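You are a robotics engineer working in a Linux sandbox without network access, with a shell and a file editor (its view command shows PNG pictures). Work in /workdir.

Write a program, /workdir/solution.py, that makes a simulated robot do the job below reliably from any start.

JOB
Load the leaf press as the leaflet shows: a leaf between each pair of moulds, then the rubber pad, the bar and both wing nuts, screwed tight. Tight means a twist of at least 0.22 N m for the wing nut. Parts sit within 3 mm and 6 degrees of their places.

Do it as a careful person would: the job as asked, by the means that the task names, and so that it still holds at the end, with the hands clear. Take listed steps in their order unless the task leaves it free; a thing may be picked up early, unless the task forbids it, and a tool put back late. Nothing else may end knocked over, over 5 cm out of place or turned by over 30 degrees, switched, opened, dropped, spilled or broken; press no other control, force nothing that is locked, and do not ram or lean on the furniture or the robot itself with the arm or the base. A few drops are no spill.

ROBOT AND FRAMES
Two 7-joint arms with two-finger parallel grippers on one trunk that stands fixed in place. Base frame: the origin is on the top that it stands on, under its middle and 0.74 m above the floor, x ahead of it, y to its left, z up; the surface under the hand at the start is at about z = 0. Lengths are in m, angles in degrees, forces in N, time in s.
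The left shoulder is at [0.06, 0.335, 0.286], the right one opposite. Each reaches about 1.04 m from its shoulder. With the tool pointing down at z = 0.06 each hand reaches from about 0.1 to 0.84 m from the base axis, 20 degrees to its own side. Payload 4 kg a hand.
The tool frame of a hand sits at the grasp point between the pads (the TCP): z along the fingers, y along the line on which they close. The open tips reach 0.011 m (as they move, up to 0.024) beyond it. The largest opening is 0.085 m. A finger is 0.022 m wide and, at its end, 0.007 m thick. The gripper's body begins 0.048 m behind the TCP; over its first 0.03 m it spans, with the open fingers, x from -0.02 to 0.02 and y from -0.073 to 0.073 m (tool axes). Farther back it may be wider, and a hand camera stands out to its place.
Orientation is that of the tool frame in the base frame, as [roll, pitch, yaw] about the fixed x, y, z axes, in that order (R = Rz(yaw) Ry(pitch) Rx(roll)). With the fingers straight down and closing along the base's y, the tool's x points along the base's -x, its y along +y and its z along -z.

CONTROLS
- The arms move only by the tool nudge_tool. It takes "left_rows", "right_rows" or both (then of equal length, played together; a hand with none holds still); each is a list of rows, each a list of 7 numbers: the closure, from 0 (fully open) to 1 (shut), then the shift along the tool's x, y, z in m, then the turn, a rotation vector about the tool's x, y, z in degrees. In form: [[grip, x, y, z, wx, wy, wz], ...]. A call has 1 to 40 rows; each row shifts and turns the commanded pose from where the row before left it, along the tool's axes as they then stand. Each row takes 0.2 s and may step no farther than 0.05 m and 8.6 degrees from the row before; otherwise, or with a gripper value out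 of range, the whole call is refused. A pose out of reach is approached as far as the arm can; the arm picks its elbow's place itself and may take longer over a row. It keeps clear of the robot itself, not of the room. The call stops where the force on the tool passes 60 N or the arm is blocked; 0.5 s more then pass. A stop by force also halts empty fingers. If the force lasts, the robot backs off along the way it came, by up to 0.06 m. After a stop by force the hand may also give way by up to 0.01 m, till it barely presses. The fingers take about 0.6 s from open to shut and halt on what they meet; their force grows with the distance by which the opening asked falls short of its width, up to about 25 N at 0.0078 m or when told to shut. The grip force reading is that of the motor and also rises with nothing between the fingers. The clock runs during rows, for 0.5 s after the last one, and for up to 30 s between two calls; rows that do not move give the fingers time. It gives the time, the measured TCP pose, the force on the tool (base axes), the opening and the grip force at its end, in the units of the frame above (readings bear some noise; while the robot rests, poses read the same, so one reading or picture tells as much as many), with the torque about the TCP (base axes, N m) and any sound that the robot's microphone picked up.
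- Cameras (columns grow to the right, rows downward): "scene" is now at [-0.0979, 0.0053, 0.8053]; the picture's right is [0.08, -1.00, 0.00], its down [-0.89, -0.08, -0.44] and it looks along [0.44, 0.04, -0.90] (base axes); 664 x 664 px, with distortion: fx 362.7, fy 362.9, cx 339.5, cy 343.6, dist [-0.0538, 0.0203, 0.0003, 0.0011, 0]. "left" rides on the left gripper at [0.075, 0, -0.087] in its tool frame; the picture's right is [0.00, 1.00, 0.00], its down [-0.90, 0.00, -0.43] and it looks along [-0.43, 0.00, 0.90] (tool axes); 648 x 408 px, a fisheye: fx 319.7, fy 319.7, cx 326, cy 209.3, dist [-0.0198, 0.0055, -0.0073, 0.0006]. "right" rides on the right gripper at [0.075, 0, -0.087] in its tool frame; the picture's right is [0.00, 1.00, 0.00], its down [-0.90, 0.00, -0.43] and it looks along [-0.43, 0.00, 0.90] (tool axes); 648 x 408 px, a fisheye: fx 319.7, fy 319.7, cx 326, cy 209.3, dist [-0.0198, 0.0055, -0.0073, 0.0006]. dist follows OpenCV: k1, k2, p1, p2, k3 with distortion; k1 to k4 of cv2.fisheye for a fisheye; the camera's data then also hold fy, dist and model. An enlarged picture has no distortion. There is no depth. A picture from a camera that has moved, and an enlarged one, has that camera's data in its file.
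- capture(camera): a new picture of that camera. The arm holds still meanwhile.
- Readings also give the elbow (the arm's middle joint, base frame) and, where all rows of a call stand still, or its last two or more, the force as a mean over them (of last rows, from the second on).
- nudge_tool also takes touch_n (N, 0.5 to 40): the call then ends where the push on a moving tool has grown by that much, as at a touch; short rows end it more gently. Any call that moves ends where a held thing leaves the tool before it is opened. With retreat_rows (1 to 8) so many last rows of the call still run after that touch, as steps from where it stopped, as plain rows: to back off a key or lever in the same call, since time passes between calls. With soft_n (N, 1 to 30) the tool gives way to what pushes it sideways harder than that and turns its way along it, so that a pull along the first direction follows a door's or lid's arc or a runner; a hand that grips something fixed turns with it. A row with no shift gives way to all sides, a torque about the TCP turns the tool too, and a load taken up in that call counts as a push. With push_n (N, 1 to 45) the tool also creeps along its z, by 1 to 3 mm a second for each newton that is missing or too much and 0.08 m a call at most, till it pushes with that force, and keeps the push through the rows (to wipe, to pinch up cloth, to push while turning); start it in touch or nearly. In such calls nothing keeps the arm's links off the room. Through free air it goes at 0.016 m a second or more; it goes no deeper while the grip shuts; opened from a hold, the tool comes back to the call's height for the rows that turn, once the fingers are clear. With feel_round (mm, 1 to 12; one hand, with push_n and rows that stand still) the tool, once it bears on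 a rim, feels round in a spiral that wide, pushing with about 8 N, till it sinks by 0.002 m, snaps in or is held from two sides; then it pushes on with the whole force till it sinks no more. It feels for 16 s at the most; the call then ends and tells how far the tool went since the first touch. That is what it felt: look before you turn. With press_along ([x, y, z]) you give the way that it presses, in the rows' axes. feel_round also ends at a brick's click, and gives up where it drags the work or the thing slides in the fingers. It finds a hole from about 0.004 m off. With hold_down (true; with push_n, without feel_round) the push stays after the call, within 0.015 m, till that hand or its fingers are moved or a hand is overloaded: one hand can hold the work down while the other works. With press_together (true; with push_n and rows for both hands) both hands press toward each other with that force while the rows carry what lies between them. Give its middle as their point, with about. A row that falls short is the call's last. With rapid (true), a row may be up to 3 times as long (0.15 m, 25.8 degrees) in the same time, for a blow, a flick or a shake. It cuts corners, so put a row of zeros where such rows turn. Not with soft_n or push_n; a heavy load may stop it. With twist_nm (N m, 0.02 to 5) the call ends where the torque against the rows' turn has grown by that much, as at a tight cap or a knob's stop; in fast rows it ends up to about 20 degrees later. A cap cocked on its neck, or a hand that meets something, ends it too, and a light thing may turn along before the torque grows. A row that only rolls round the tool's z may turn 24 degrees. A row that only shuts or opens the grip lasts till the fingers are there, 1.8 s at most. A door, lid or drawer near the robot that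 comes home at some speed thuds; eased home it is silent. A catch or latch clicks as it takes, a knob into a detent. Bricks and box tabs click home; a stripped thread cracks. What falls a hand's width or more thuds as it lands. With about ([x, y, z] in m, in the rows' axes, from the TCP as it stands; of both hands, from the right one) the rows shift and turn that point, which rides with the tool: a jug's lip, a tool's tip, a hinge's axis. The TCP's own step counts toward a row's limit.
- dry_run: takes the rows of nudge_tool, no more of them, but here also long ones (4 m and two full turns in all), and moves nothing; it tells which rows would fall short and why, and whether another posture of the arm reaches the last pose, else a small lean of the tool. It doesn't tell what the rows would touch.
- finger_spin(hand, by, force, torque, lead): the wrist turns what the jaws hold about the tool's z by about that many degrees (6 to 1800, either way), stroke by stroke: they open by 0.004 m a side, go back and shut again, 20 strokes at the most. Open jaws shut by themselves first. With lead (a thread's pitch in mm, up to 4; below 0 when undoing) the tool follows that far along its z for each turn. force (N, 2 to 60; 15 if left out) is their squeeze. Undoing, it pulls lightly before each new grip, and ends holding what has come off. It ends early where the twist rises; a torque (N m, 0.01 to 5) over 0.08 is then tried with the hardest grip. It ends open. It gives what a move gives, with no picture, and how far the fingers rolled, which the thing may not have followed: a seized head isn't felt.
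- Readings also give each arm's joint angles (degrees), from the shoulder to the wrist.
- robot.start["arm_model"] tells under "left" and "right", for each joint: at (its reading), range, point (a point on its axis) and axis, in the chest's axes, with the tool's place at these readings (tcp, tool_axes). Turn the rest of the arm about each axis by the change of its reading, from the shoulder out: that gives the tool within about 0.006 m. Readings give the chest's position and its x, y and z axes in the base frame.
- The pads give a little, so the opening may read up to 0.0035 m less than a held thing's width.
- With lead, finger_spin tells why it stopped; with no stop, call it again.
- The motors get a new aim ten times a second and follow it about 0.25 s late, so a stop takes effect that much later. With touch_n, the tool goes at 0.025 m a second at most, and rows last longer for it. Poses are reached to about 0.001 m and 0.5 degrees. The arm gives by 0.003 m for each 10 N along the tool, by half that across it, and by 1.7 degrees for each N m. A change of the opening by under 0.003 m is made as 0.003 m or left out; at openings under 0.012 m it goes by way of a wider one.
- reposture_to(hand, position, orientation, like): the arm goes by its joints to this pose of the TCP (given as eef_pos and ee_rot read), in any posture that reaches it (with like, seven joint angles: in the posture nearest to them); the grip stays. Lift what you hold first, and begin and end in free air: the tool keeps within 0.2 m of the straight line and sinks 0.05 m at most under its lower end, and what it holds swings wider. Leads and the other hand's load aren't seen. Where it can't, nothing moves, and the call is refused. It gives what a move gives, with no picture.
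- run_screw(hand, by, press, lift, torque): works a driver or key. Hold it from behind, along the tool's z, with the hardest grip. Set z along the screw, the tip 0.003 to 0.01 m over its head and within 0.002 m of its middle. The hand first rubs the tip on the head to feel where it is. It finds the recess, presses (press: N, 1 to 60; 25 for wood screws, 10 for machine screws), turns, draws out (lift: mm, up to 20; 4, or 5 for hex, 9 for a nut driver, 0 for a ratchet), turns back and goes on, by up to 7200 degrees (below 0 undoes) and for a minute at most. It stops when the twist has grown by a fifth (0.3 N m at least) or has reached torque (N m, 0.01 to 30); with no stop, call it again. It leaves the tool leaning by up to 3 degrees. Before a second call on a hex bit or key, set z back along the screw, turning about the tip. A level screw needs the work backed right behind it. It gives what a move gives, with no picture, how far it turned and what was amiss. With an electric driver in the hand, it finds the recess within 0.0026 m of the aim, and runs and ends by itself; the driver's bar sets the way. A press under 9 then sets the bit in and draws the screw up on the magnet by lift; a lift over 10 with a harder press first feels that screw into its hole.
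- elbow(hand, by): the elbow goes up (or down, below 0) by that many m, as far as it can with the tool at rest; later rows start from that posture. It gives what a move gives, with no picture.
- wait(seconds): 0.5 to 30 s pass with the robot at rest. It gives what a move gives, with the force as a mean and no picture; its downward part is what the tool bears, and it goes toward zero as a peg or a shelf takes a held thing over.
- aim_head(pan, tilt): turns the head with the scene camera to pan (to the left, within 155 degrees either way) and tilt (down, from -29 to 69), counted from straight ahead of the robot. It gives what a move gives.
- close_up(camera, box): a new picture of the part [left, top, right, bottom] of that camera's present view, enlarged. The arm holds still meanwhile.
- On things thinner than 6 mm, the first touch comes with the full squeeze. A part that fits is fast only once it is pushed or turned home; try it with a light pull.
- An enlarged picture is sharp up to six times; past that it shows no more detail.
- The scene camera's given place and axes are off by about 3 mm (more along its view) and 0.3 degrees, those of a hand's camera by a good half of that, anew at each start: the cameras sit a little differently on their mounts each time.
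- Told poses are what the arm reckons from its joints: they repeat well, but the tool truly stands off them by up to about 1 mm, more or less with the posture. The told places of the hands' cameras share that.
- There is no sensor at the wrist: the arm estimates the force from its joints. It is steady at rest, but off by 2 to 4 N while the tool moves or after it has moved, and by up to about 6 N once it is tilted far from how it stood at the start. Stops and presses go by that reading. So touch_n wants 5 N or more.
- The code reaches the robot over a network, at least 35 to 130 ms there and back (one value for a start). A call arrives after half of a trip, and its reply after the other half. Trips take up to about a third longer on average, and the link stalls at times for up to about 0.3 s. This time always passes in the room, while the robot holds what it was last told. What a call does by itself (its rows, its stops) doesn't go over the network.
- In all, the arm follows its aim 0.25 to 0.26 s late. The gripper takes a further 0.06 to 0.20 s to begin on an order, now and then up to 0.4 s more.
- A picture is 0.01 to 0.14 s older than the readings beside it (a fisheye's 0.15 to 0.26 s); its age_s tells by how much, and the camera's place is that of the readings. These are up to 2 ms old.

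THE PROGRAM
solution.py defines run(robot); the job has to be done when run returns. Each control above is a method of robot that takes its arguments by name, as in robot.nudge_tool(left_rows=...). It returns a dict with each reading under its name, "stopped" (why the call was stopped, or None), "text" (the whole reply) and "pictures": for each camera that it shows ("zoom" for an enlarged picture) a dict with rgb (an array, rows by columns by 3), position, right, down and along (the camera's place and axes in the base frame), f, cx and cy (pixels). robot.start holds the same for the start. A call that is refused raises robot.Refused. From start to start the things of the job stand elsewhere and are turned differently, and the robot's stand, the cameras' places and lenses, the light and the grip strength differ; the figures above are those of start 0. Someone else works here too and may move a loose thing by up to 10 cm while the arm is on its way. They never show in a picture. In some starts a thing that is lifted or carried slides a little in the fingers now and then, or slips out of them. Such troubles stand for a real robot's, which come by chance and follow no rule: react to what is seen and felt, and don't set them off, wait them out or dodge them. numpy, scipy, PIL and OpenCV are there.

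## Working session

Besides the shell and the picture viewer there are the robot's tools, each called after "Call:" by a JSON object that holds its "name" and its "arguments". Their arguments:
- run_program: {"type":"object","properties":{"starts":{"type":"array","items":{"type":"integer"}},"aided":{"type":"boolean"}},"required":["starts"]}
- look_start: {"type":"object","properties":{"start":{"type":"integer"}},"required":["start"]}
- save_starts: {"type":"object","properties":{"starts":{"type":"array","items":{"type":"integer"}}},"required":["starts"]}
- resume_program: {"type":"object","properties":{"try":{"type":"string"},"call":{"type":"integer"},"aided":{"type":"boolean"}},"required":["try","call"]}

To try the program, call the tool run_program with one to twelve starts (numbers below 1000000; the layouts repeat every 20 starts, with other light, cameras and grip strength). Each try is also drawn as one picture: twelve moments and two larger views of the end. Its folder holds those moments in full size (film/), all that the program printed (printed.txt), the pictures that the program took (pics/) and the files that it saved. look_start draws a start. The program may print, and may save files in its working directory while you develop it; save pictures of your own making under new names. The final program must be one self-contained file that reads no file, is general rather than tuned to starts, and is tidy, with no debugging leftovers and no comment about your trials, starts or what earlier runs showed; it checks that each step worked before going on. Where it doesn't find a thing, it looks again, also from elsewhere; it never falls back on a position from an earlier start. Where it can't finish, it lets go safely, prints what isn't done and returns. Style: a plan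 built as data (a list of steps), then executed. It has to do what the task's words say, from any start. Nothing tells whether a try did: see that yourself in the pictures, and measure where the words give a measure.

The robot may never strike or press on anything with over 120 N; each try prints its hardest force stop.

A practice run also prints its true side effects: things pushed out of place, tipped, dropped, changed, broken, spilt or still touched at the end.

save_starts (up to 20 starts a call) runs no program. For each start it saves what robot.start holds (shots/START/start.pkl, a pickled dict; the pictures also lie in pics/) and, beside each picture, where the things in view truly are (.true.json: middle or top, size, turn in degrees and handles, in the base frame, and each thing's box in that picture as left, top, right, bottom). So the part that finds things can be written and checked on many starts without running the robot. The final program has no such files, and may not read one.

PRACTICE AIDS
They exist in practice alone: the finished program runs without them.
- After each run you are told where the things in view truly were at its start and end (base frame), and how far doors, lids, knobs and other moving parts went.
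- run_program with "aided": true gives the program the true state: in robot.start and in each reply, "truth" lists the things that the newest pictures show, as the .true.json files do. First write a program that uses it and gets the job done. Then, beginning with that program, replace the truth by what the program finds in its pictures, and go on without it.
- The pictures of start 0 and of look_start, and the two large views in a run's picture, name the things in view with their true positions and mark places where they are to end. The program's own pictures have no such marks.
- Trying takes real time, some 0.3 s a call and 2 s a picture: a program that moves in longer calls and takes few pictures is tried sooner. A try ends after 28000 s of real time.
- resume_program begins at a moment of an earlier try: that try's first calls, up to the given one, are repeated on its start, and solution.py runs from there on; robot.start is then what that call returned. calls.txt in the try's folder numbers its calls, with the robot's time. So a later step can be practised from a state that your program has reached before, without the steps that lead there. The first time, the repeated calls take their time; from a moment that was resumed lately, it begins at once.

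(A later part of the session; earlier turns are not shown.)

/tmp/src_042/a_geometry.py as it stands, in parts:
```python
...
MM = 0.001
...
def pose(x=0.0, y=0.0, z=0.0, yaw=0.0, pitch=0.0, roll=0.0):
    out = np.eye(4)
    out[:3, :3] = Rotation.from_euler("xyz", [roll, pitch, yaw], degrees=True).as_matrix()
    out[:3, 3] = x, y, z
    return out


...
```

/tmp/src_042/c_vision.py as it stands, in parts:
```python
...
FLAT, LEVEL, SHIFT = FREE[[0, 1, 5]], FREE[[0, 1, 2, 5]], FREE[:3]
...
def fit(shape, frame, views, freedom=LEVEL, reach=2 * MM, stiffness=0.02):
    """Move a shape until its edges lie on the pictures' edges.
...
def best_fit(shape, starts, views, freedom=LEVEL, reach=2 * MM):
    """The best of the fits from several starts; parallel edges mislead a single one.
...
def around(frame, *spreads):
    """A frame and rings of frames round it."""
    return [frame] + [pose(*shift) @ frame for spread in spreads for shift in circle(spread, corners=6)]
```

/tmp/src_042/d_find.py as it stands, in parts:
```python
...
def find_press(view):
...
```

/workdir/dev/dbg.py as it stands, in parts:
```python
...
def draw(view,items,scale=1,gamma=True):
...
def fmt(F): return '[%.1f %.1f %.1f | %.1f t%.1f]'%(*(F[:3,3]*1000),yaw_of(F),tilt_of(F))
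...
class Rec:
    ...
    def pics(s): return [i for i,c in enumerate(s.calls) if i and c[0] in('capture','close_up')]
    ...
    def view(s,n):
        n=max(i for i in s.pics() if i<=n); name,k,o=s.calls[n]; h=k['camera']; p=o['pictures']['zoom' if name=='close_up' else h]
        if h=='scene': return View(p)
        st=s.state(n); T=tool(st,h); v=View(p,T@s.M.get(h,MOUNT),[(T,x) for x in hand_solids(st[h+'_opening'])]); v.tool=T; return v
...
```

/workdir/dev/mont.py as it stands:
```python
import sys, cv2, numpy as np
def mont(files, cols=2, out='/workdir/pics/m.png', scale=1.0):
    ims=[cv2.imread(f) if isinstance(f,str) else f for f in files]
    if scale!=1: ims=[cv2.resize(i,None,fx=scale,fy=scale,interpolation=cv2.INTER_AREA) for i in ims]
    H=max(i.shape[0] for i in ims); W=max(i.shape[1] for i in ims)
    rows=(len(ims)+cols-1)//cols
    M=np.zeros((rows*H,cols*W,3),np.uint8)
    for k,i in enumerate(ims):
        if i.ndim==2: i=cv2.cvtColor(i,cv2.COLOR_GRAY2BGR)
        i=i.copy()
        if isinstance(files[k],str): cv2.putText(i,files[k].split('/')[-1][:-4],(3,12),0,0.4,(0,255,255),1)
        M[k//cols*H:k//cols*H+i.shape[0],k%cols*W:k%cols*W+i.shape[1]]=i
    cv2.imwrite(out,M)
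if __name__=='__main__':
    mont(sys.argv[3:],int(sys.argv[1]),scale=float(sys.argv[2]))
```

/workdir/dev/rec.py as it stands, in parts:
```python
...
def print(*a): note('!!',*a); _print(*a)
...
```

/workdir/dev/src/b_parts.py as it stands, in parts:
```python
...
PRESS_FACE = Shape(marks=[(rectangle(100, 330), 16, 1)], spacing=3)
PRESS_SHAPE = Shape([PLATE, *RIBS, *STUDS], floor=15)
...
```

Call:
{"name": "run_program", "arguments": {"starts": [71,72,73,74,75,76,77,78,79,80]}}

```text
start 71: the program ran to its end; ended at 312 s after 179 calls; force stops 0; side effects: none; picture: runs/042_start71/film.png
truly, at the start (base frame, m): lower mould middle [0.229, 0.263, 0.011], turned -77.0 degrees; leaf blank middle [0.478, 0.363, 0.019], turned -91.0 degrees; upper mould middle [0.204, -0.155, 0.006], turned -91.0 degrees; lower mould middle [0.185, 0.363, 0.011], turned -94.0 degrees; leaf blank middle [0.477, 0.307, 0.019], turned -91.0 degrees; upper mould middle [0.212, -0.25, 0.006], turned -68.0 degrees; lower mould middle [0.359, 0.273, 0.011], turned -115.0 degrees; leaf blank middle [0.475, 0.251, 0.019], turned -91.0 degrees; upper mould middle [0.343, -0.219, 0.006], turned -67.0 degrees; lower mould middle [0.341, 0.379, 0.011], turned -75.0 degrees; leaf blank middle [0.474, 0.195, 0.019], turned -91.0 degrees; upper mould middle [0.393, -0.298, 0.006], turned -91.0 degrees; rubber pad middle [0.203, 0.05, 0.005], turned 97.0 degrees; press bar middle [0.473, -0.037, 0.008], turned -88.0 degrees; wing nut middle [0.581, -0.23, 0.012], turned -21.0 degrees; wing nut middle [0.419, -0.355, 0.01], turned -180.0 degrees
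truly, at the end (base frame, m): lower mould middle [0.229, 0.263, 0.011], turned -77.0 degrees; leaf blank middle [0.478, 0.363, 0.019], turned -91.0 degrees; upper mould middle [0.204, -0.155, 0.006], turned -91.0 degrees; lower mould middle [0.185, 0.363, 0.011], turned -94.0 degrees; leaf blank middle [0.477, 0.307, 0.019], turned -91.0 degrees; upper mould middle [0.212, -0.25, 0.006], turned -68.0 degrees; lower mould middle [0.359, 0.273, 0.011], turned -115.0 degrees; leaf blank middle [0.475, 0.251, 0.019], turned -91.0 degrees; upper mould middle [0.343, -0.219, 0.006], turned -67.0 degrees; lower mould middle [0.341, 0.379, 0.011], turned -75.0 degrees; leaf blank middle [0.474, 0.195, 0.019], turned -91.0 degrees; upper mould middle [0.393, -0.298, 0.006], turned -91.0 degrees; rubber pad middle [0.203, 0.05, 0.005], turned 97.0 degrees; press bar middle [0.473, -0.037, 0.008], turned -88.0 degrees; wing nut middle [0.581, -0.23, 0.012], turned -21.0 degrees; wing nut middle [0.419, -0.355, 0.01], turned -180.0 degrees
look over the bench: the press could not be measured
look over the bench: the press could not be measured
look over the bench: the press could not be measured
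look over the bench: the press could not be measured
look over the bench: the press could not be measured
look over the bench: the press could not be measured
Not done: look over the bench; seat lower mould 1; seat lower mould 2; seat lower mould 3; seat lower mould 4; lay leaf 1; lay leaf 2; lay leaf 3; lay leaf 4; put on upper mould 1; put on upper mould 2; put on upper mould 3; put on upper mould 4; put on the rubber pad; put on the bar; put on the left wing nut; run down the left wing nut; put on the right wing nut; run down the right wing nut; tighten the left wing nut; tighten the right wing nut; make sure that the left wing nut is still tight

start 72: the program ran to its end; ended at 1361 s after 818 calls; force stops 0; side effects: none; picture: runs/042_start72/film.png
truly, at the start (base frame, m): lower mould middle [0.197, 0.263, 0.011], turned -74.0 degrees; leaf blank middle [0.473, 0.387, 0.019], turned -91.0 degrees; upper mould middle [0.224, -0.204, 0.006], turned -76.0 degrees; lower mould middle [0.204, 0.354, 0.011], turned -128.0 degrees; leaf blank middle [0.472, 0.331, 0.019], turned -91.0 degrees; upper mould middle [0.266, -0.29, 0.006], turned -120.0 degrees; lower mould middle [0.378, 0.268, 0.011], turned -100.0 degrees; leaf blank middle [0.47, 0.275, 0.019], turned -91.0 degrees; upper mould middle [0.386, -0.24, 0.006], turned -85.0 degrees; lower mould middle [0.323, 0.348, 0.011], turned 101.0 degrees; leaf blank middle [0.469, 0.219, 0.019], turned -91.0 degrees; upper mould middle [0.398, -0.326, 0.006], turned -91.0 degrees; rubber pad middle [0.198, 0.032, 0.005], turned -104.0 degrees; press bar middle [0.49, -0.023, 0.008], turned -95.0 degrees; wing nut middle [0.538, -0.252, 0.01], turned -83.0 degrees; wing nut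 middle [0.503, -0.327, 0.012], turned 30.0 degrees
truly, at the end (base frame, m): lower mould middle [0.339, -0.008, 0.027], turned 90.0 degrees; upper mould middle [0.339, -0.009, 0.036], turned 90.0 degrees; lower mould middle [0.339, 0.057, 0.027], turned 90.0 degrees; upper mould middle [0.339, 0.057, 0.036], turned 90.0 degrees; lower mould middle [0.338, 0.123, 0.027], turned 90.0 degrees; upper mould middle [0.339, -0.076, 0.036], turned -90.0 degrees; lower mould middle [0.339, -0.076, 0.027], turned 90.0 degrees; upper mould middle [0.338, 0.123, 0.036], turned 90.0 degrees; rubber pad middle [0.338, 0.024, 0.046], turned 90.0 degrees; press bar middle [0.337, 0.024, 0.059], turned 90.0 degrees; wing nut middle [0.338, -0.124, 0.078], turned 180.0 degrees; wing nut middle [0.338, 0.172, 0.078], turned -111.0 degrees; leaf rest middle [0.471, 0.303, 0.009], turned -91.0 degrees; green stock box middle [0.648, 0.474, 0.029], turned -88.0 degrees; leaflet middle [0.645, 0.037, 0.133], turned -89.0 degrees
The press is loaded and both wing nuts are tight.

start 73: the program ran to its end; ended at 1343 s after 785 calls; force stops 0; side effects: none; picture: runs/042_start73/film.png
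truly, at the start (base frame, m): lower mould middle [0.252, 0.174, 0.011], turned -111.0 degrees; leaf blank middle [0.483, 0.268, 0.019], turned -90.0 degrees; upper mould middle [0.214, -0.312, 0.006], turned -71.0 degrees; lower mould middle [0.175, 0.275, 0.011], turned -63.0 degrees; leaf blank middle [0.483, 0.212, 0.019], turned -90.0 degrees; upper mould middle [0.201, -0.407, 0.006], turned -110.0 degrees; lower mould middle [0.384, 0.138, 0.011], turned -108.0 degrees; leaf blank middle [0.483, 0.156, 0.019], turned -90.0 degrees; upper mould middle [0.385, -0.336, 0.006], turned -88.0 degrees; lower mould middle [0.353, 0.265, 0.011], turned -99.0 degrees; leaf blank middle [0.483, 0.1, 0.019], turned -90.0 degrees; upper mould middle [0.334, -0.423, 0.006], turned -84.0 degrees; rubber pad middle [0.205, -0.046, 0.005], turned -82.0 degrees; press bar middle [0.485, -0.106, 0.008], turned -89.0 degrees; wing nut middle [0.479, -0.304, 0.012], turned 5.0 degrees; wing nut middle [0.499, -0.376, 0.012], turned -20.0 degrees
truly, at the end (base frame, m): lower mould middle [0.338, -0.043, 0.027], turned 90.0 degrees; leaf blank middle [0.337, 0.022, 0.029], turned -90.0 degrees; upper mould middle [0.338, -0.109, 0.036], turned -90.0 degrees; lower mould middle [0.338, -0.11, 0.027], turned 90.0 degrees; leaf blank middle [0.339, -0.174, 0.029], turned -90.0 degrees; upper mould middle [0.338, -0.043, 0.036], turned 90.0 degrees; lower mould middle [0.337, 0.024, 0.027], turned 90.0 degrees; leaf blank middle [0.338, -0.043, 0.029], turned -89.0 degrees; upper mould middle [0.337, 0.024, 0.036], turned 90.0 degrees; lower mould middle [0.338, -0.175, 0.027], turned 90.0 degrees; leaf blank middle [0.338, -0.108, 0.029], turned -91.0 degrees; upper mould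 middle [0.337, -0.176, 0.036], turned -90.0 degrees; rubber pad middle [0.338, -0.077, 0.046], turned 90.0 degrees; press bar middle [0.338, -0.076, 0.059], turned -90.0 degrees; wing nut middle [0.338, 0.072, 0.078], turned 75.0 degrees; wing nut middle [0.338, -0.224, 0.078], turned -90.0 degrees
The press is loaded and both wing nuts are tight.

start 74: the program ran to its end; ended at 1812 s after 1083 calls; force stops 0; side effects: none; picture: runs/042_start74/film.png
truly, at the start (base frame, m): lower mould middle [0.197, 0.241, 0.011], turned -113.0 degrees; leaf blank middle [0.463, 0.419, 0.019], turned -88.0 degrees; upper mould middle [0.244, -0.223, 0.006], turned -79.0 degrees; lower mould middle [0.231, 0.362, 0.011], turned 16.0 degrees; leaf blank middle [0.465, 0.363, 0.019], turned -88.0 degrees; upper mould middle [0.205, -0.313, 0.006], turned 73.0 degrees; lower mould middle [0.31, 0.261, 0.011], turned -108.0 degrees; leaf blank middle [0.467, 0.307, 0.019], turned -88.0 degrees; upper mould middle [0.345, -0.217, 0.006], turned -98.0 degrees; lower mould middle [0.333, 0.346, 0.011], turned 113.0 degrees; leaf blank middle [0.469, 0.251, 0.019], turned -88.0 degrees; upper mould middle [0.391, -0.307, 0.006], turned -116.0 degrees; rubber pad middle [0.228, 0.026, 0.005], turned -96.0 degrees; press bar middle [0.462, -0.016, 0.008], turned -81.0 degrees; wing nut middle [0.521, -0.223, 0.012], turned -52.0 degrees; wing nut middle [0.508, -0.295, 0.01], turned -73.0 degrees
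truly, at the end (base frame, m): lower mould middle [0.338, -0.01, 0.027], turned 90.0 degrees; upper mould middle [0.338, 0.057, 0.036], turned -91.0 degrees; lower mould middle [0.338, 0.057, 0.027], turned -91.0 degrees; upper mould middle [0.338, -0.01, 0.036], turned -90.0 degrees; lower mould middle [0.339, -0.074, 0.027], turned -90.0 degrees; upper mould middle [0.339, -0.074, 0.036], turned -90.0 degrees; lower mould middle [0.339, 0.123, 0.027], turned 90.0 degrees; upper mould middle [0.339, 0.124, 0.036], turned -90.0 degrees; rubber pad middle [0.337, 0.023, 0.046], turned 90.0 degrees; press bar middle [0.337, 0.025, 0.059], turned 90.0 degrees; wing nut middle [0.338, -0.124, 0.078], turned 180.0 degrees; wing nut middle [0.338, 0.172, 0.078], turned -100.0 degrees; leaf rest middle [0.466, 0.335, 0.009], turned -88.0 degrees; leaflet middle [0.644, 0.126, 0.133], turned -88.0 degrees; green stock box middle [0.648, 0.474, 0.029], turned -88.0 degrees
put on the bar: the right hand was stopped on its way
put on the left wing nut: the right hand was stopped on its way
put on the left wing nut: the right hand was stopped on its way
put on the left wing nut: the wing nut is not held as it should be
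The press is loaded and both wing nuts are tight.

start 75: the program ran to its end; ended at 1300 s after 797 calls; force stops 0; side effects: none; picture: runs/042_start75/film.png
truly, at the start (base frame, m): lower mould middle [0.207, 0.31, 0.011], turned -86.0 degrees; leaf blank middle [0.47, 0.418, 0.019], turned -91.0 degrees; upper mould middle [0.178, -0.158, 0.006], turned -82.0 degrees; lower mould middle [0.271, 0.455, 0.011], turned 127.0 degrees; leaf blank middle [0.469, 0.362, 0.019], turned -91.0 degrees; upper mould middle [0.22, -0.247, 0.006], turned -61.0 degrees; lower mould middle [0.358, 0.318, 0.011], turned -93.0 degrees; leaf blank middle [0.468, 0.306, 0.019], turned -91.0 degrees; upper mould middle [0.347, -0.182, 0.006], turned -103.0 degrees; lower mould middle [0.375, 0.441, 0.011], turned 38.0 degrees; leaf blank middle [0.467, 0.25, 0.019], turned -91.0 degrees; upper mould middle [0.348, -0.289, 0.006], turned -90.0 degrees; rubber pad middle [0.235, 0.049, 0.005], turned -86.0 degrees; press bar middle [0.446, 0.034, 0.008], turned -85.0 degrees; wing nut middle [0.562, -0.221, 0.01], turned -116.0 degrees; wing nut middle [0.455, -0.264, 0.012], turned -28.0 degrees
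truly, at the end (base frame, m): lower mould middle [0.339, 0.041, 0.027], turned 90.0 degrees; upper mould middle [0.339, 0.107, 0.036], turned 90.0 degrees; lower mould middle [0.339, 0.107, 0.027], turned 90.0 degrees; upper mould middle [0.339, 0.041, 0.036], turned 90.0 degrees; lower mould middle [0.339, -0.026, 0.027], turned 90.0 degrees; upper mould middle [0.338, 0.173, 0.036], turned -89.0 degrees; lower mould middle [0.338, 0.173, 0.027], turned -90.0 degrees; upper mould middle [0.339, -0.025, 0.036], turned 90.0 degrees; rubber pad middle [0.337, 0.075, 0.046], turned 90.0 degrees; press bar middle [0.338, 0.075, 0.059], turned -90.0 degrees; wing nut middle [0.338, -0.074, 0.078], turned 0.0 degrees; wing nut middle [0.338, 0.222, 0.078], turned 77.0 degrees; leaf rest middle [0.468, 0.334, 0.009], turned -91.0 degrees; leaflet middle [0.639, 0.067, 0.133], turned -92.0 degrees; green stock box middle [0.648, 0.524, 0.029], turned -88.0 degrees
The press is loaded and both wing nuts are tight.

start 76: the program ran to its end; ended at 1607 s after 996 calls; force stops 0; side effects: none; picture: runs/042_start76/film.png
truly, at the start (base frame, m): lower mould middle [0.226, 0.167, 0.011], turned -52.0 degrees; leaf blank middle [0.472, 0.281, 0.019], turned -96.0 degrees; upper mould middle [0.15, -0.255, 0.006], turned -72.0 degrees; lower mould middle [0.203, 0.267, 0.011], turned -117.0 degrees; leaf blank middle [0.466, 0.225, 0.019], turned -96.0 degrees; upper mould middle [0.257, -0.341, 0.006], turned -151.0 degrees; lower mould middle [0.349, 0.148, 0.011], turned -107.0 degrees; leaf blank middle [0.461, 0.169, 0.019], turned -96.0 degrees; upper mould middle [0.36, -0.317, 0.006], turned -86.0 degrees; lower mould middle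 [0.355, 0.287, 0.011], turned -50.0 degrees; leaf blank middle [0.455, 0.114, 0.019], turned -96.0 degrees; upper mould middle [0.38, -0.43, 0.006], turned -76.0 degrees; rubber pad middle [0.247, -0.068, 0.005], turned -89.0 degrees; press bar middle [0.497, -0.114, 0.008], turned -91.0 degrees; wing nut middle [0.433, -0.243, 0.01], turned -66.0 degrees; wing nut middle [0.444, -0.311, 0.012], turned 24.0 degrees
truly, at the end (base frame, m): lower mould middle [0.338, -0.043, 0.027], turned -90.0 degrees; leaf blank middle [0.339, -0.042, 0.029], turned 90.0 degrees; upper mould middle [0.338, -0.109, 0.036], turned -90.0 degrees; lower mould middle [0.338, -0.109, 0.027], turned 90.0 degrees; leaf blank middle [0.338, -0.176, 0.029], turned 91.0 degrees; upper mould middle [0.338, -0.043, 0.036], turned 90.0 degrees; lower mould middle [0.338, 0.023, 0.027], turned 90.0 degrees; leaf blank middle [0.338, -0.108, 0.029], turned 89.0 degrees; upper mould middle [0.339, -0.175, 0.036], turned -89.0 degrees; lower mould middle [0.339, -0.175, 0.027], turned -90.0 degrees; leaf blank middle [0.338, 0.023, 0.029], turned 91.0 degrees; upper mould middle [0.338, 0.023, 0.036], turned 91.0 degrees; rubber pad middle [0.337, -0.075, 0.046], turned -90.0 degrees; press bar middle [0.339, -0.076, 0.059], turned -90.0 degrees; wing nut middle [0.338, -0.224, 0.078], turned -180.0 degrees; wing nut middle [0.338, 0.072, 0.078], turned -98.0 degrees
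put on upper mould 1: the upper mould is not held as it should be
put on upper mould 1: the upper mould does not stay face up
The press is loaded and both wing nuts are tight.

start 77: the program ran to its end; ended at 1417 s after 857 calls; force stops 0; side effects: none; picture: runs/042_start77/film.png
truly, at the start (base frame, m): lower mould middle [0.196, 0.284, 0.011], turned -82.0 degrees; leaf blank middle [0.444, 0.373, 0.019], turned -91.0 degrees; upper mould middle [0.172, -0.216, 0.006], turned -156.0 degrees; lower mould middle [0.225, 0.354, 0.011], turned -90.0 degrees; leaf blank middle [0.444, 0.317, 0.019], turned -91.0 degrees; upper mould middle [0.19, -0.347, 0.006], turned -116.0 degrees; lower mould middle [0.343, 0.249, 0.011], turned -104.0 degrees; leaf blank middle [0.443, 0.261, 0.019], turned -91.0 degrees; upper mould middle [0.351, -0.236, 0.006], turned -90.0 degrees; lower mould middle [0.328, 0.397, 0.011], turned -86.0 degrees; leaf blank middle [0.442, 0.205, 0.019], turned -91.0 degrees; upper mould middle [0.335, -0.317, 0.006], turned -64.0 degrees; rubber pad middle [0.152, 0.051, 0.005], turned -106.0 degrees; press bar middle [0.395, -0.02, 0.008], turned -84.0 degrees; wing nut middle [0.471, -0.197, 0.01], turned 177.0 degrees; wing nut middle [0.561, -0.204, 0.01], turned 134.0 degrees
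truly, at the end (base frame, m): lower mould middle [0.289, -0.009, 0.027], turned -90.0 degrees; upper mould middle [0.288, 0.057, 0.036], turned 90.0 degrees; lower mould middle [0.288, 0.057, 0.027], turned -90.0 degrees; upper mould middle [0.289, -0.009, 0.036], turned -90.0 degrees; lower mould middle [0.288, 0.124, 0.027], turned 90.0 degrees; upper mould middle [0.288, 0.124, 0.036], turned 90.0 degrees; lower mould middle [0.288, -0.075, 0.027], turned 90.0 degrees; upper mould middle [0.289, -0.075, 0.036], turned 90.0 degrees; rubber pad middle [0.288, 0.024, 0.046], turned 90.0 degrees; press bar middle [0.288, 0.025, 0.059], turned 90.0 degrees; wing nut middle [0.288, 0.172, 0.078], turned -96.0 degrees; wing nut middle [0.288, -0.124, 0.078], turned 180.0 degrees; leaf rest middle [0.443, 0.289, 0.009], turned -91.0 degrees; green stock box middle [0.598, 0.474, 0.029], turned -88.0 degrees; leaflet middle [0.601, 0.064, 0.133], turned -91.0 degrees
put on the right wing nut: the wing nut is no longer where it was
The press is loaded and both wing nuts are tight.

start 78: the program ran to its end; ended at 1778 s after 703 calls; force stops 0; side effects: none; picture: runs/042_start78/film.png
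truly, at the start (base frame, m): lower mould middle [0.249, 0.144, 0.011], turned 119.0 degrees; leaf blank middle [0.486, 0.254, 0.019], turned -90.0 degrees; upper mould middle [0.173, -0.287, 0.006], turned -80.0 degrees; lower mould middle [0.138, 0.24, 0.011], turned -83.0 degrees; leaf blank middle [0.486, 0.198, 0.019], turned -90.0 degrees; upper mould middle [0.268, -0.363, 0.006], turned -87.0 degrees; lower mould middle [0.37, 0.176, 0.011], turned -86.0 degrees; leaf blank middle [0.486, 0.142, 0.019], turned -90.0 degrees; upper mould middle [0.382, -0.315, 0.006], turned -74.0 degrees; lower mould middle [0.385, 0.293, 0.011], turned -66.0 degrees; leaf blank middle [0.487, 0.086, 0.019], turned -90.0 degrees; upper mould middle [0.319, -0.452, 0.006], turned -8.0 degrees; rubber pad middle [0.229, -0.077, 0.005], turned -85.0 degrees; press bar middle [0.491, -0.157, 0.008], turned -93.0 degrees; wing nut middle [0.388, -0.446, 0.01], turned -108.0 degrees; wing nut middle [0.576, -0.34, 0.012], turned 40.0 degrees
truly, at the end (base frame, m): lower mould middle [0.338, -0.176, 0.027], turned 90.0 degrees; leaf blank middle [0.486, 0.254, 0.019], turned -90.0 degrees; upper mould middle [0.173, -0.287, 0.006], turned -80.0 degrees; lower mould middle [0.339, -0.044, 0.027], turned -90.0 degrees; leaf blank middle [0.486, 0.198, 0.019], turned -90.0 degrees; upper mould middle [0.268, -0.363, 0.006], turned -87.0 degrees; lower mould middle [0.388, 0.273, 0.011], turned -46.0 degrees; leaf blank middle [0.486, 0.142, 0.019], turned -90.0 degrees; upper mould middle [0.382, -0.315, 0.006], turned -74.0 degrees; lower mould middle [0.339, 0.022, 0.027], turned -90.0 degrees; leaf blank middle [0.487, 0.086, 0.019], turned -90.0 degrees; upper mould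 middle [0.319, -0.452, 0.006], turned -8.0 degrees; rubber pad middle [0.229, -0.077, 0.005], turned -85.0 degrees; press bar middle [0.492, -0.157, 0.008], turned -94.0 degrees; wing nut middle [0.388, -0.446, 0.01], turned -108.0 degrees; wing nut middle [0.576, -0.34, 0.012], turned 40.0 degrees
seat lower mould 2: the lower mould is not held as it should be
seat lower mould 2: the left hand was stopped on its way
seat lower mould 2: the lower mould is no longer where it was
seat lower mould 4: no lower mould is to be found
seat lower mould 4: the lower mould is no longer where it was
seat lower mould 4: no lower mould is to be found
seat lower mould 4: no lower mould is to be found
seat lower mould 4: the left hand was stopped on its way
seat lower mould 4: the lower mould is not held as it should be
Not done: seat lower mould 4; lay leaf 1; lay leaf 2; lay leaf 3; lay leaf 4; put on upper mould 1; put on upper mould 2; put on upper mould 3; put on upper mould 4; put on the rubber pad; put on the bar; put on the left wing nut; run down the left wing nut; put on the right wing nut; run down the right wing nut; tighten the left wing nut; tighten the right wing nut; make sure that the left wing nut is still tight

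start 79: the program ran to its end; ended at 1379 s after 854 calls; force stops 0; side effects: none; picture: runs/042_start79/film.png
truly, at the start (base frame, m): lower mould middle [0.143, 0.089, 0.011], turned -89.0 degrees; leaf blank middle [0.483, 0.268, 0.019], turned -90.0 degrees; upper mould middle [0.207, -0.328, 0.006], turned -65.0 degrees; lower mould middle [0.145, 0.172, 0.011], turned -71.0 degrees; leaf blank middle [0.483, 0.212, 0.019], turned -90.0 degrees; upper mould middle [0.183, -0.417, 0.006], turned -94.0 degrees; lower mould middle [0.393, 0.177, 0.011], turned -84.0 degrees; leaf blank middle [0.483, 0.156, 0.019], turned -90.0 degrees; upper mould middle [0.343, -0.32, 0.006], turned -87.0 degrees; lower mould middle [0.276, 0.199, 0.011], turned -93.0 degrees; leaf blank middle [0.483, 0.1, 0.019], turned -90.0 degrees; upper mould middle [0.323, -0.449, 0.006], turned -70.0 degrees; rubber pad middle [0.247, -0.103, 0.005], turned -89.0 degrees; press bar middle [0.466, -0.132, 0.008], turned -89.0 degrees; wing nut middle [0.504, -0.356, 0.01], turned 174.0 degrees; wing nut middle [0.424, -0.502, 0.01], turned -111.0 degrees
truly, at the end (base frame, m): lower mould middle [0.338, -0.176, 0.027], turned -90.0 degrees; leaf blank middle [0.338, 0.023, 0.029], turned -90.0 degrees; upper mould middle [0.338, -0.109, 0.036], turned -90.0 degrees; lower mould middle [0.338, -0.109, 0.027], turned 90.0 degrees; leaf blank middle [0.338, -0.174, 0.029], turned -90.0 degrees; upper mould middle [0.339, -0.043, 0.036], turned 90.0 degrees; lower mould middle [0.338, 0.023, 0.027], turned -90.0 degrees; leaf blank middle [0.339, -0.044, 0.029], turned -89.0 degrees; upper mould middle [0.338, -0.176, 0.036], turned -90.0 degrees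; lower mould middle [0.338, -0.043, 0.027], turned 90.0 degrees; leaf blank middle [0.338, -0.109, 0.029], turned 91.0 degrees; upper mould middle [0.338, 0.023, 0.036], turned 90.0 degrees; rubber pad middle [0.338, -0.076, 0.046], turned -90.0 degrees; press bar middle [0.338, -0.076, 0.059], turned -90.0 degrees; wing nut middle [0.338, 0.072, 0.078], turned -108.0 degrees; wing nut middle [0.338, -0.224, 0.078], turned -90.0 degrees
The press is loaded and both wing nuts are tight.

start 80: the program ran to its end; ended at 1339 s after 826 calls; force stops 0; side effects: none; picture: runs/042_start80/film.png
truly, at the start (base frame, m): lower mould middle [0.224, 0.271, 0.011], turned -52.0 degrees; leaf blank middle [0.488, 0.383, 0.019], turned -89.0 degrees; upper mould middle [0.229, -0.201, 0.006], turned -118.0 degrees; lower mould middle [0.215, 0.387, 0.011], turned -84.0 degrees; leaf blank middle [0.488, 0.327, 0.019], turned -89.0 degrees; upper mould middle [0.207, -0.334, 0.006], turned -117.0 degrees; lower mould middle [0.409, 0.244, 0.011], turned 3.0 degrees; leaf blank middle [0.489, 0.271, 0.019], turned -89.0 degrees; upper mould middle [0.411, -0.197, 0.006], turned 178.0 degrees; lower mould middle [0.347, 0.387, 0.011], turned -85.0 degrees; leaf blank middle [0.489, 0.215, 0.019], turned -89.0 degrees; upper mould middle [0.355, -0.298, 0.006], turned -96.0 degrees; rubber pad middle [0.185, 0.028, 0.005], turned -104.0 degrees; press bar middle [0.494, -0.012, 0.008], turned -88.0 degrees; wing nut middle [0.516, -0.23, 0.012], turned -37.0 degrees; wing nut middle [0.44, -0.359, 0.01], turned 61.0 degrees
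truly, at the end (base frame, m): lower mould middle [0.338, 0.057, 0.027], turned -90.0 degrees; upper mould middle [0.338, 0.057, 0.036], turned 91.0 degrees; lower mould middle [0.337, -0.009, 0.027], turned 90.0 degrees; upper mould middle [0.338, -0.01, 0.036], turned -89.0 degrees; lower mould middle [0.338, 0.123, 0.027], turned -89.0 degrees; upper mould middle [0.337, 0.124, 0.036], turned -89.0 degrees; lower mould middle [0.339, -0.075, 0.027], turned -90.0 degrees; upper mould middle [0.339, -0.076, 0.036], turned 90.0 degrees; rubber pad middle [0.338, 0.025, 0.046], turned 90.0 degrees; press bar middle [0.338, 0.024, 0.059], turned 90.0 degrees; wing nut middle [0.338, 0.172, 0.078], turned 87.0 degrees; wing nut middle [0.338, -0.124, 0.078], turned -1.0 degrees; leaf rest middle [0.488, 0.299, 0.009], turned -89.0 degrees; green stock box middle [0.648, 0.474, 0.029], turned -88.0 degrees; leaflet middle [0.642, 0.024, 0.133], turned -90.0 degrees
put on upper mould 4: the upper mould is not held as it should be
The press is loaded and both wing nuts are tight.
```

```bash
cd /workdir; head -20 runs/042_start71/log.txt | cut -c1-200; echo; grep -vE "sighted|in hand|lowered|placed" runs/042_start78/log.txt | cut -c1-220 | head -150
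```

```text
  0 look over the bench
  3   calibrated [ 1.76  0.33 -0.02] 0.95
  6   calibrated [0.83 0.67 2.83] 0.94
 14   press [337.8 33.6 0.0 | 0.2 t0.0] 0.35
 14 !! look over the bench: the press could not be measured
 30   speck [ 414.12 -343.62   10.  ] [413.4 -357.3 9.6 | -180.0 t90.0] 0.89
 31   speck [ 563.64 -211.09   10.  ] [575.9 -221.1 0.0 | 159.9 t0.0] 0.82
 31   lower mould [360.0 274.2 0.0 | 155.3 t0.0] [229.3 264.5 0.0 | 12.5 t0.0] [185.8 364.2 0.0 | 175.7 t0.0] [341.8 380.0 0.0 | 15.3 t0.0]
 31   upper mould [207.4 -240.9 0.0 | 21.4 t0.0] [199.6 -145.4 0.0 | 177.9 t0.0] [387.6 -288.6 0.0 | 178.8 t0.0] [338.1 -209.8 0.0 | 22.7 t0.0]
 31   leaf [472.7 262.2 18.0 | 177.6 t0.0] [470.0 206.5 18.0 | -0.9 t0.0] [474.3 319.0 18.0 | -5.3 t0.0] [476.4 375.0 18.0 | -2.8 t0.0]
 31   rack [473.0 290.1 0.0 | 87.6 t0.0]
 31   rubber pad [199.0 61.9 0.0 | 97.0 t0.0]
 31   bar [470.7 -26.0 0.0 | 91.7 t0.0]
 31   wing nut [413.4 -357.3 9.6 | -180.0 t90.0] [575.9 -221.1 0.0 | 159.9 t0.0]
 31 look over the bench
 34   calibrated [ 1.76  0.32 -0.03] 0.96
 37   calibrated [0.84 0.67 2.82] 0.94
 45   press [337.8 38.2 0.0 | 0.4 t0.0] 0.34
 45 !! look over the bench: the press could not be measured
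 61   speck [ 415.54 -344.75   10.  ] [413.4 -357.3 9.6 | 179.9 t90.0] 0.89

  0 look over the bench
  3   calibrated [0.61 0.36 0.87] 0.94
  6   calibrated [ 2.39  0.24 -0.56] 0.97
 14   press [337.9 -75.4 0.0 | 0.1 t0.0] 0.67
 22   speck [ 386.23 -440.86   10.  ] [398.8 -457.5 9.6 | -108.3 t90.0] 0.89
 23   speck [ 566.13 -344.69   10.  ] [576.0 -347.5 0.0 | 40.2 t0.0] 0.82
 23   lower mould [384.8 294.3 0.0 | 23.8 t0.0] [138.8 242.1 0.0 | 7.2 t0.0] [248.7 139.2 0.0 | 28.9 t0.0] [369.9 170.2 0.0 | 3.5 t0.0]
 23   upper mould [172.7 -292.8 0.0 | 9.6 t0.0] [381.9 -321.4 0.0 | 16.4 t0.0] [266.4 -359.8 0.0 | 2.3 t0.0] [318.8 -458.9 0.0 | 82.6 t0.0]
 23   leaf [483.5 81.1 18.0 | 173.4 t0.0] [485.4 248.2 18.0 | 1.8 t0.0] [485.6 192.5 18.0 | 1.0 t0.0] [487.1 139.7 18.0 | 170.1 t0.0]
 23   rack [487.0 173.4 0.0 | 90.8 t0.0]
 23   rubber pad [228.3 -81.6 0.0 | 94.9 t0.0]
 23   bar [491.9 -161.7 0.0 | 86.8 t0.0]
 23   wing nut [398.8 -457.5 9.6 | -108.3 t90.0] [576.0 -347.5 0.0 | 40.2 t0.0]
 23 seat lower mould 1
 23   left grip 80 lean 0 cost 1.4 [384.8 294.3 0.0 | 23.8 t0.0]
 43 seat lower mould 2
 43   left grip 80 lean 0 cost 1.4 [369.9 170.2 0.0 | 3.5 t0.0]
 66   felt None [-0.92 -1.6  10.12] [1.2, -6.1, 9.9]
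 71   opening 0.0715 18.6
 71 !! seat lower mould 2: the lower mould is not held as it should be
 77   SOUND heard: thud
 77   stopped: stopped in row 10 (left hand): the held thing left the tool; the commanded pose is now the measured one
 77 !! seat lower mould 2: the left hand was stopped on its way
 93   speck [ 386.23 -440.86   10.  ] [398.8 -457.5 9.6 | -108.3 t90.0] 0.90
 94   speck [ 566.14 -347.69   10.  ] [576.0 -347.5 0.0 | 40.3 t0.0] 0.82
 94   lower mould [139.2 242.4 0.0 | 7.3 t0.0] [248.8 139.2 0.0 | 28.9 t0.0]
 94   upper mould [172.7 -292.8 0.0 | 9.5 t0.0] [381.9 -321.3 0.0 | 16.4 t0.0] [266.4 -359.6 0.0 | 2.1 t0.0] [318.8 -458.9 0.0 | 82.6 t0.0]
 94   leaf [485.5 248.2 18.0 | 1.9 t0.0] [483.5 80.9 18.0 | 172.8 t0.0] [485.6 192.4 18.0 | 1.0 t0.0] [486.9 139.7 18.0 | 170.6 t0.0]
 94   rack [487.0 174.3 0.0 | 90.7 t0.0]
 94   rubber pad [228.3 -81.6 0.0 | 94.9 t0.0]
 94   bar [493.2 -161.8 0.0 | 86.3 t0.0]
 94   wing nut [398.8 -457.5 9.6 | -108.3 t90.0] [576.0 -347.5 0.0 | 40.3 t0.0]
106   hunted [504.6 -49.0 32.8 | -179.1 t175.5] floor 10.4 0.70
106   hunted [592.0 -17.2 29.8 | 83.2 t87.7] floor 0.9 0.62
106   hunted [558.3 -42.4 60.8 | 80.5 t138.1] floor 30.2 0.61
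106   right grip 80 lean 49 cost 4.8 [504.6 -49.0 32.8 | -179.1 t175.5]
118   unwinding [71.5, 48.8, -7.7, 109.1, 109.6, 38.4, -146.8]
119   SOUND heard: thud
129   put down [ 1.04  0.48 -2.68]
142   left grip 80 lean 60 cost 3.2 [353.9 206.5 22.0 | -60.0 t90.0]
145 !! seat lower mould 2: the lower mould is no longer where it was
159   speck [ 386.23 -440.86   10.  ] [398.8 -457.5 9.6 | -108.3 t90.0] 0.89
160   speck [ 566.14 -347.69   10.  ] [576.0 -347.5 0.0 | 40.3 t0.0] 0.81
160   lower mould [139.0 242.2 0.0 | 7.4 t0.0] [248.8 139.2 0.0 | 28.9 t0.0]
160   upper mould [172.7 -292.8 0.0 | 9.5 t0.0] [381.8 -321.4 0.0 | 16.4 t0.0] [318.8 -458.9 0.0 | 82.6 t0.0] [266.8 -359.6 0.0 | 2.1 t0.0]
160   leaf [485.5 248.2 18.0 | 2.0 t0.0] [483.5 80.9 18.0 | 172.4 t0.0] [485.6 192.4 18.0 | 1.0 t0.0] [483.5 139.6 18.0 | -178.8 t0.0]
160   rack [486.8 173.8 0.0 | 90.5 t0.0]
160   rubber pad [228.3 -81.6 0.0 | 94.9 t0.0]
160   bar [493.2 -161.8 0.0 | 86.3 t0.0]
160   wing nut [398.8 -457.5 9.6 | -108.3 t90.0] [576.0 -347.5 0.0 | 40.3 t0.0]
190   hunted [248.5 144.8 0.3 | 29.0 t1.1] floor -0.5 0.83
202 seat lower mould 2
202   left grip 80 lean 12 cost 1.8 [248.4 144.9 0.0 | 29.0 t0.0]
227 seat lower mould 3
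227   left grip 80 lean 34 cost 5.6 [139.0 242.2 0.0 | 7.4 t0.0]
247 seat lower mould 4
296 !! seat lower mould 4: no lower mould is to be found
310   speck [ 386.23 -440.86   10.  ] [398.8 -457.5 9.6 | -108.3 t90.0] 0.90
311   speck [ 566.13 -344.69   10.  ] [576.0 -347.5 0.0 | 40.2 t0.0] 0.82
311   lower mould
311   upper mould [172.7 -292.8 0.0 | 9.5 t0.0] [381.9 -321.4 0.0 | 16.4 t0.0] [318.8 -458.9 0.0 | 82.6 t0.0] [266.7 -359.9 0.0 | 2.2 t0.0]
311   leaf [485.6 248.4 18.0 | 1.6 t0.0] [483.5 80.9 18.0 | 172.8 t0.0] [485.6 192.4 18.0 | 1.0 t0.0] [487.1 139.7 18.0 | 170.0 t0.0]
311   rack [487.5 173.9 0.0 | 90.8 t0.0]
311   rubber pad [228.3 -81.6 0.0 | 94.9 t0.0]
311   bar [493.2 -161.8 0.0 | 86.3 t0.0]
311   wing nut [398.8 -457.5 9.6 | -108.3 t90.0] [576.0 -347.5 0.0 | 40.2 t0.0]
347   hunted [219.6 46.7 57.1 | -85.0 t131.4] floor 31.4 0.61
347   left grip 80 lean 4 cost 5.5 [219.6 46.7 57.1 | -85.0 t131.4]
350 !! seat lower mould 4: the lower mould is no longer where it was
365   speck [ 386.23 -440.86   10.  ] [398.8 -457.5 9.6 | -108.3 t90.0] 0.89
366   speck [ 566.13 -344.69   10.  ] [576.0 -347.5 0.0 | 40.2 t0.0] 0.82
366   lower mould
366   upper mould [172.7 -292.8 0.0 | 9.6 t0.0] [381.9 -321.4 0.0 | 16.4 t0.0] [318.8 -458.9 0.0 | 82.6 t0.0] [266.8 -359.9 0.0 | 2.1 t0.0]
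366   leaf [485.5 248.2 18.0 | 2.0 t0.0] [483.5 81.0 18.0 | 173.2 t0.0] [486.9 139.7 18.0 | 170.6 t0.0] [485.6 192.4 18.0 | 0.9 t0.0]
366   rack [487.8 174.4 0.0 | 90.1 t0.0]
366   rubber pad [228.3 -81.6 0.0 | 94.9 t0.0]
366   bar [493.2 -161.7 0.0 | 86.3 t0.0]
366   wing nut [398.8 -457.5 9.6 | -108.3 t90.0] [576.0 -347.5 0.0 | 40.2 t0.0]
402   hunted [219.2 46.7 56.3 | -85.1 t131.6] floor 30.4 0.62
408 seat lower mould 4
459 !! seat lower mould 4: no lower mould is to be found
473   speck [ 386.23 -440.86   10.  ] [398.9 -457.5 9.6 | -108.3 t90.0] 0.90
474   speck [ 566.13 -344.69   10.  ] [576.0 -347.5 0.0 | 40.1 t0.0] 0.82
474   lower mould
474   upper mould [172.7 -292.8 0.0 | 9.5 t0.0] [381.9 -321.4 0.0 | 16.4 t0.0] [318.8 -458.9 0.0 | 82.6 t0.0] [266.2 -359.7 0.0 | 2.3 t0.0]
474   leaf [485.5 248.2 18.0 | 2.0 t0.0] [483.5 80.9 18.0 | 172.6 t0.0] [485.6 192.4 18.0 | 1.0 t0.0] [486.4 139.5 18.0 | 172.2 t0.0]
474   rack [487.4 173.5 0.0 | 90.4 t0.0]
474   rubber pad [228.3 -81.6 0.0 | 94.9 t0.0]
474   bar [493.2 -161.8 0.0 | 86.3 t0.0]
474   wing nut [398.9 -457.5 9.6 | -108.3 t90.0] [576.0 -347.5 0.0 | 40.1 t0.0]
516 seat lower mould 4
565 !! seat lower mould 4: no lower mould is to be found
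581   speck [ 386.23 -440.86   10.  ] [398.8 -457.5 9.6 | -108.3 t90.0] 0.89
582   speck [ 566.14 -347.69   10.  ] [576.0 -347.5 0.0 | 40.3 t0.0] 0.81
582   lower mould
582   upper mould [172.7 -292.8 0.0 | 9.6 t0.0] [381.9 -321.4 0.0 | 16.4 t0.0] [318.8 -458.9 0.0 | 82.6 t0.0] [266.6 -359.8 0.0 | 2.3 t0.0]
582   leaf [485.5 248.2 18.0 | 2.0 t0.0] [483.4 80.9 18.0 | 172.2 t0.0] [485.6 192.4 18.0 | 1.0 t0.0] [487.1 139.7 18.0 | 170.1 t0.0]
582   rack [487.2 173.9 0.0 | 90.7 t0.0]
582   rubber pad [228.3 -81.6 0.0 | 94.9 t0.0]
582   bar [493.2 -161.7 0.0 | 86.3 t0.0]
582   wing nut [398.8 -457.5 9.6 | -108.3 t90.0] [576.0 -347.5 0.0 | 40.3 t0.0]
600   hunted [385.2 275.4 20.8 | -135.7 t159.4] floor -0.8 0.65
600   left grip 80 lean 39 cost 8.1 [385.2 275.4 20.8 | -135.7 t159.4]
612   stopped: stopped in row 19 (left hand): the arm was blocked (upper arm on something outside); the commanded pose is now the measured one
612 !! seat lower mould 4: the left hand was stopped on its way
625   put down [-0.31  0.58 -0.2 ]
638   speck [ 386.23 -440.86   10.  ] [398.8 -457.5 9.6 | -108.3 t90.0] 0.90
639   speck [ 566.14 -347.69   10.  ] [576.0 -347.5 0.0 | 40.2 t0.0] 0.82
639   lower mould
639   upper mould [172.7 -292.8 0.0 | 9.5 t0.0] [381.9 -321.4 0.0 | 16.4 t0.0] [318.8 -458.9 0.0 | 82.6 t0.0] [266.7 -359.8 0.0 | 2.3 t0.0]
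639   leaf [485.7 248.3 18.0 | 1.8 t0.0] [483.5 81.0 18.0 | 173.1 t0.0] [485.6 192.4 18.0 | 1.0 t0.0] [484.3 139.5 18.0 | 178.6 t0.0]
639   rack [487.5 174.6 0.0 | 90.0 t0.0]
639   rubber pad [228.3 -81.6 0.0 | 94.9 t0.0]
639   bar [493.2 -161.8 0.0 | 86.3 t0.0]
639   wing nut [398.8 -457.5 9.6 | -108.3 t90.0] [576.0 -347.5 0.0 | 40.2 t0.0]
675   hunted [219.5 47.6 56.9 | -85.1 t131.4] floor 30.9 0.62
681   hunted [343.8 15.5 40.8 | 1.0 t136.7] floor 12.4 0.60
681   right grip 80 lean 5 cost 8.0 [343.8 15.5 40.8 | 1.0 t136.7]
693   opening 0.0693 3.0
693 !! seat lower mould 4: the lower mould is not held as it should be
703 !! Not done: seat lower mould 4; lay leaf 1; lay leaf 2; lay leaf 3; lay leaf 4; put on upper mould 1; put on upper mould 2; put on upper mould 3; put on upper mould 4; put on the rubber pad; put on the bar; put on t
```

```bash
cd /workdir && cat > /tmp/a.py <<'P'
exec(open('/workdir/dev/dbg.py').read())
R=Rec('042_start71'); P=R.pics(); print(P[:8])
sc=R.view(P[2]); pr=find_press(sc); print(fmt(pr))
vs=[R.view(P[3]),R.view(P[4])]
T=pose(0.338,0.024,0,yaw=0)
F=pr
for reach in (12*MM,6*MM):
    F,s=fit(PRESS_SHAPE,F,vs,FLAT,reach,stiffness=0.001); print(fmt(F),s)
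F,s=best_fit(PRESS_SHAPE,around(F,1.5*MM,4*MM),vs,FLAT); print(fmt(F),s)
print([ (fmt(a),b) for a,b in [fit(PRESS_SHAPE,T,[v],FLAT) for v in vs]])
mont([draw(sc,[(PRESS_FACE,pr)])]+[draw(v,[(PRESS_SHAPE,F)]) for v in vs],3,scale=1)
P
python3 /tmp/a.py
```

```text
[3, 6, 8, 11, 14, 25, 26, 27]
[331.9 34.9 0.0 | -0.0 t0.0]
[335.4 33.7 0.0 | 0.9 t0.0] 0.2698233726885708
[336.1 33.7 0.0 | 0.9 t0.0] 0.27631634728832954
[337.8 33.6 0.0 | 0.2 t0.0] 0.34283636666587436
[('[338.0 23.9 0.0 | 0.0 t0.0]', np.float64(0.8174614135539152)), ('[338.1 23.5 0.0 | -0.2 t0.0]', np.float64(0.8088065002243952))]
```

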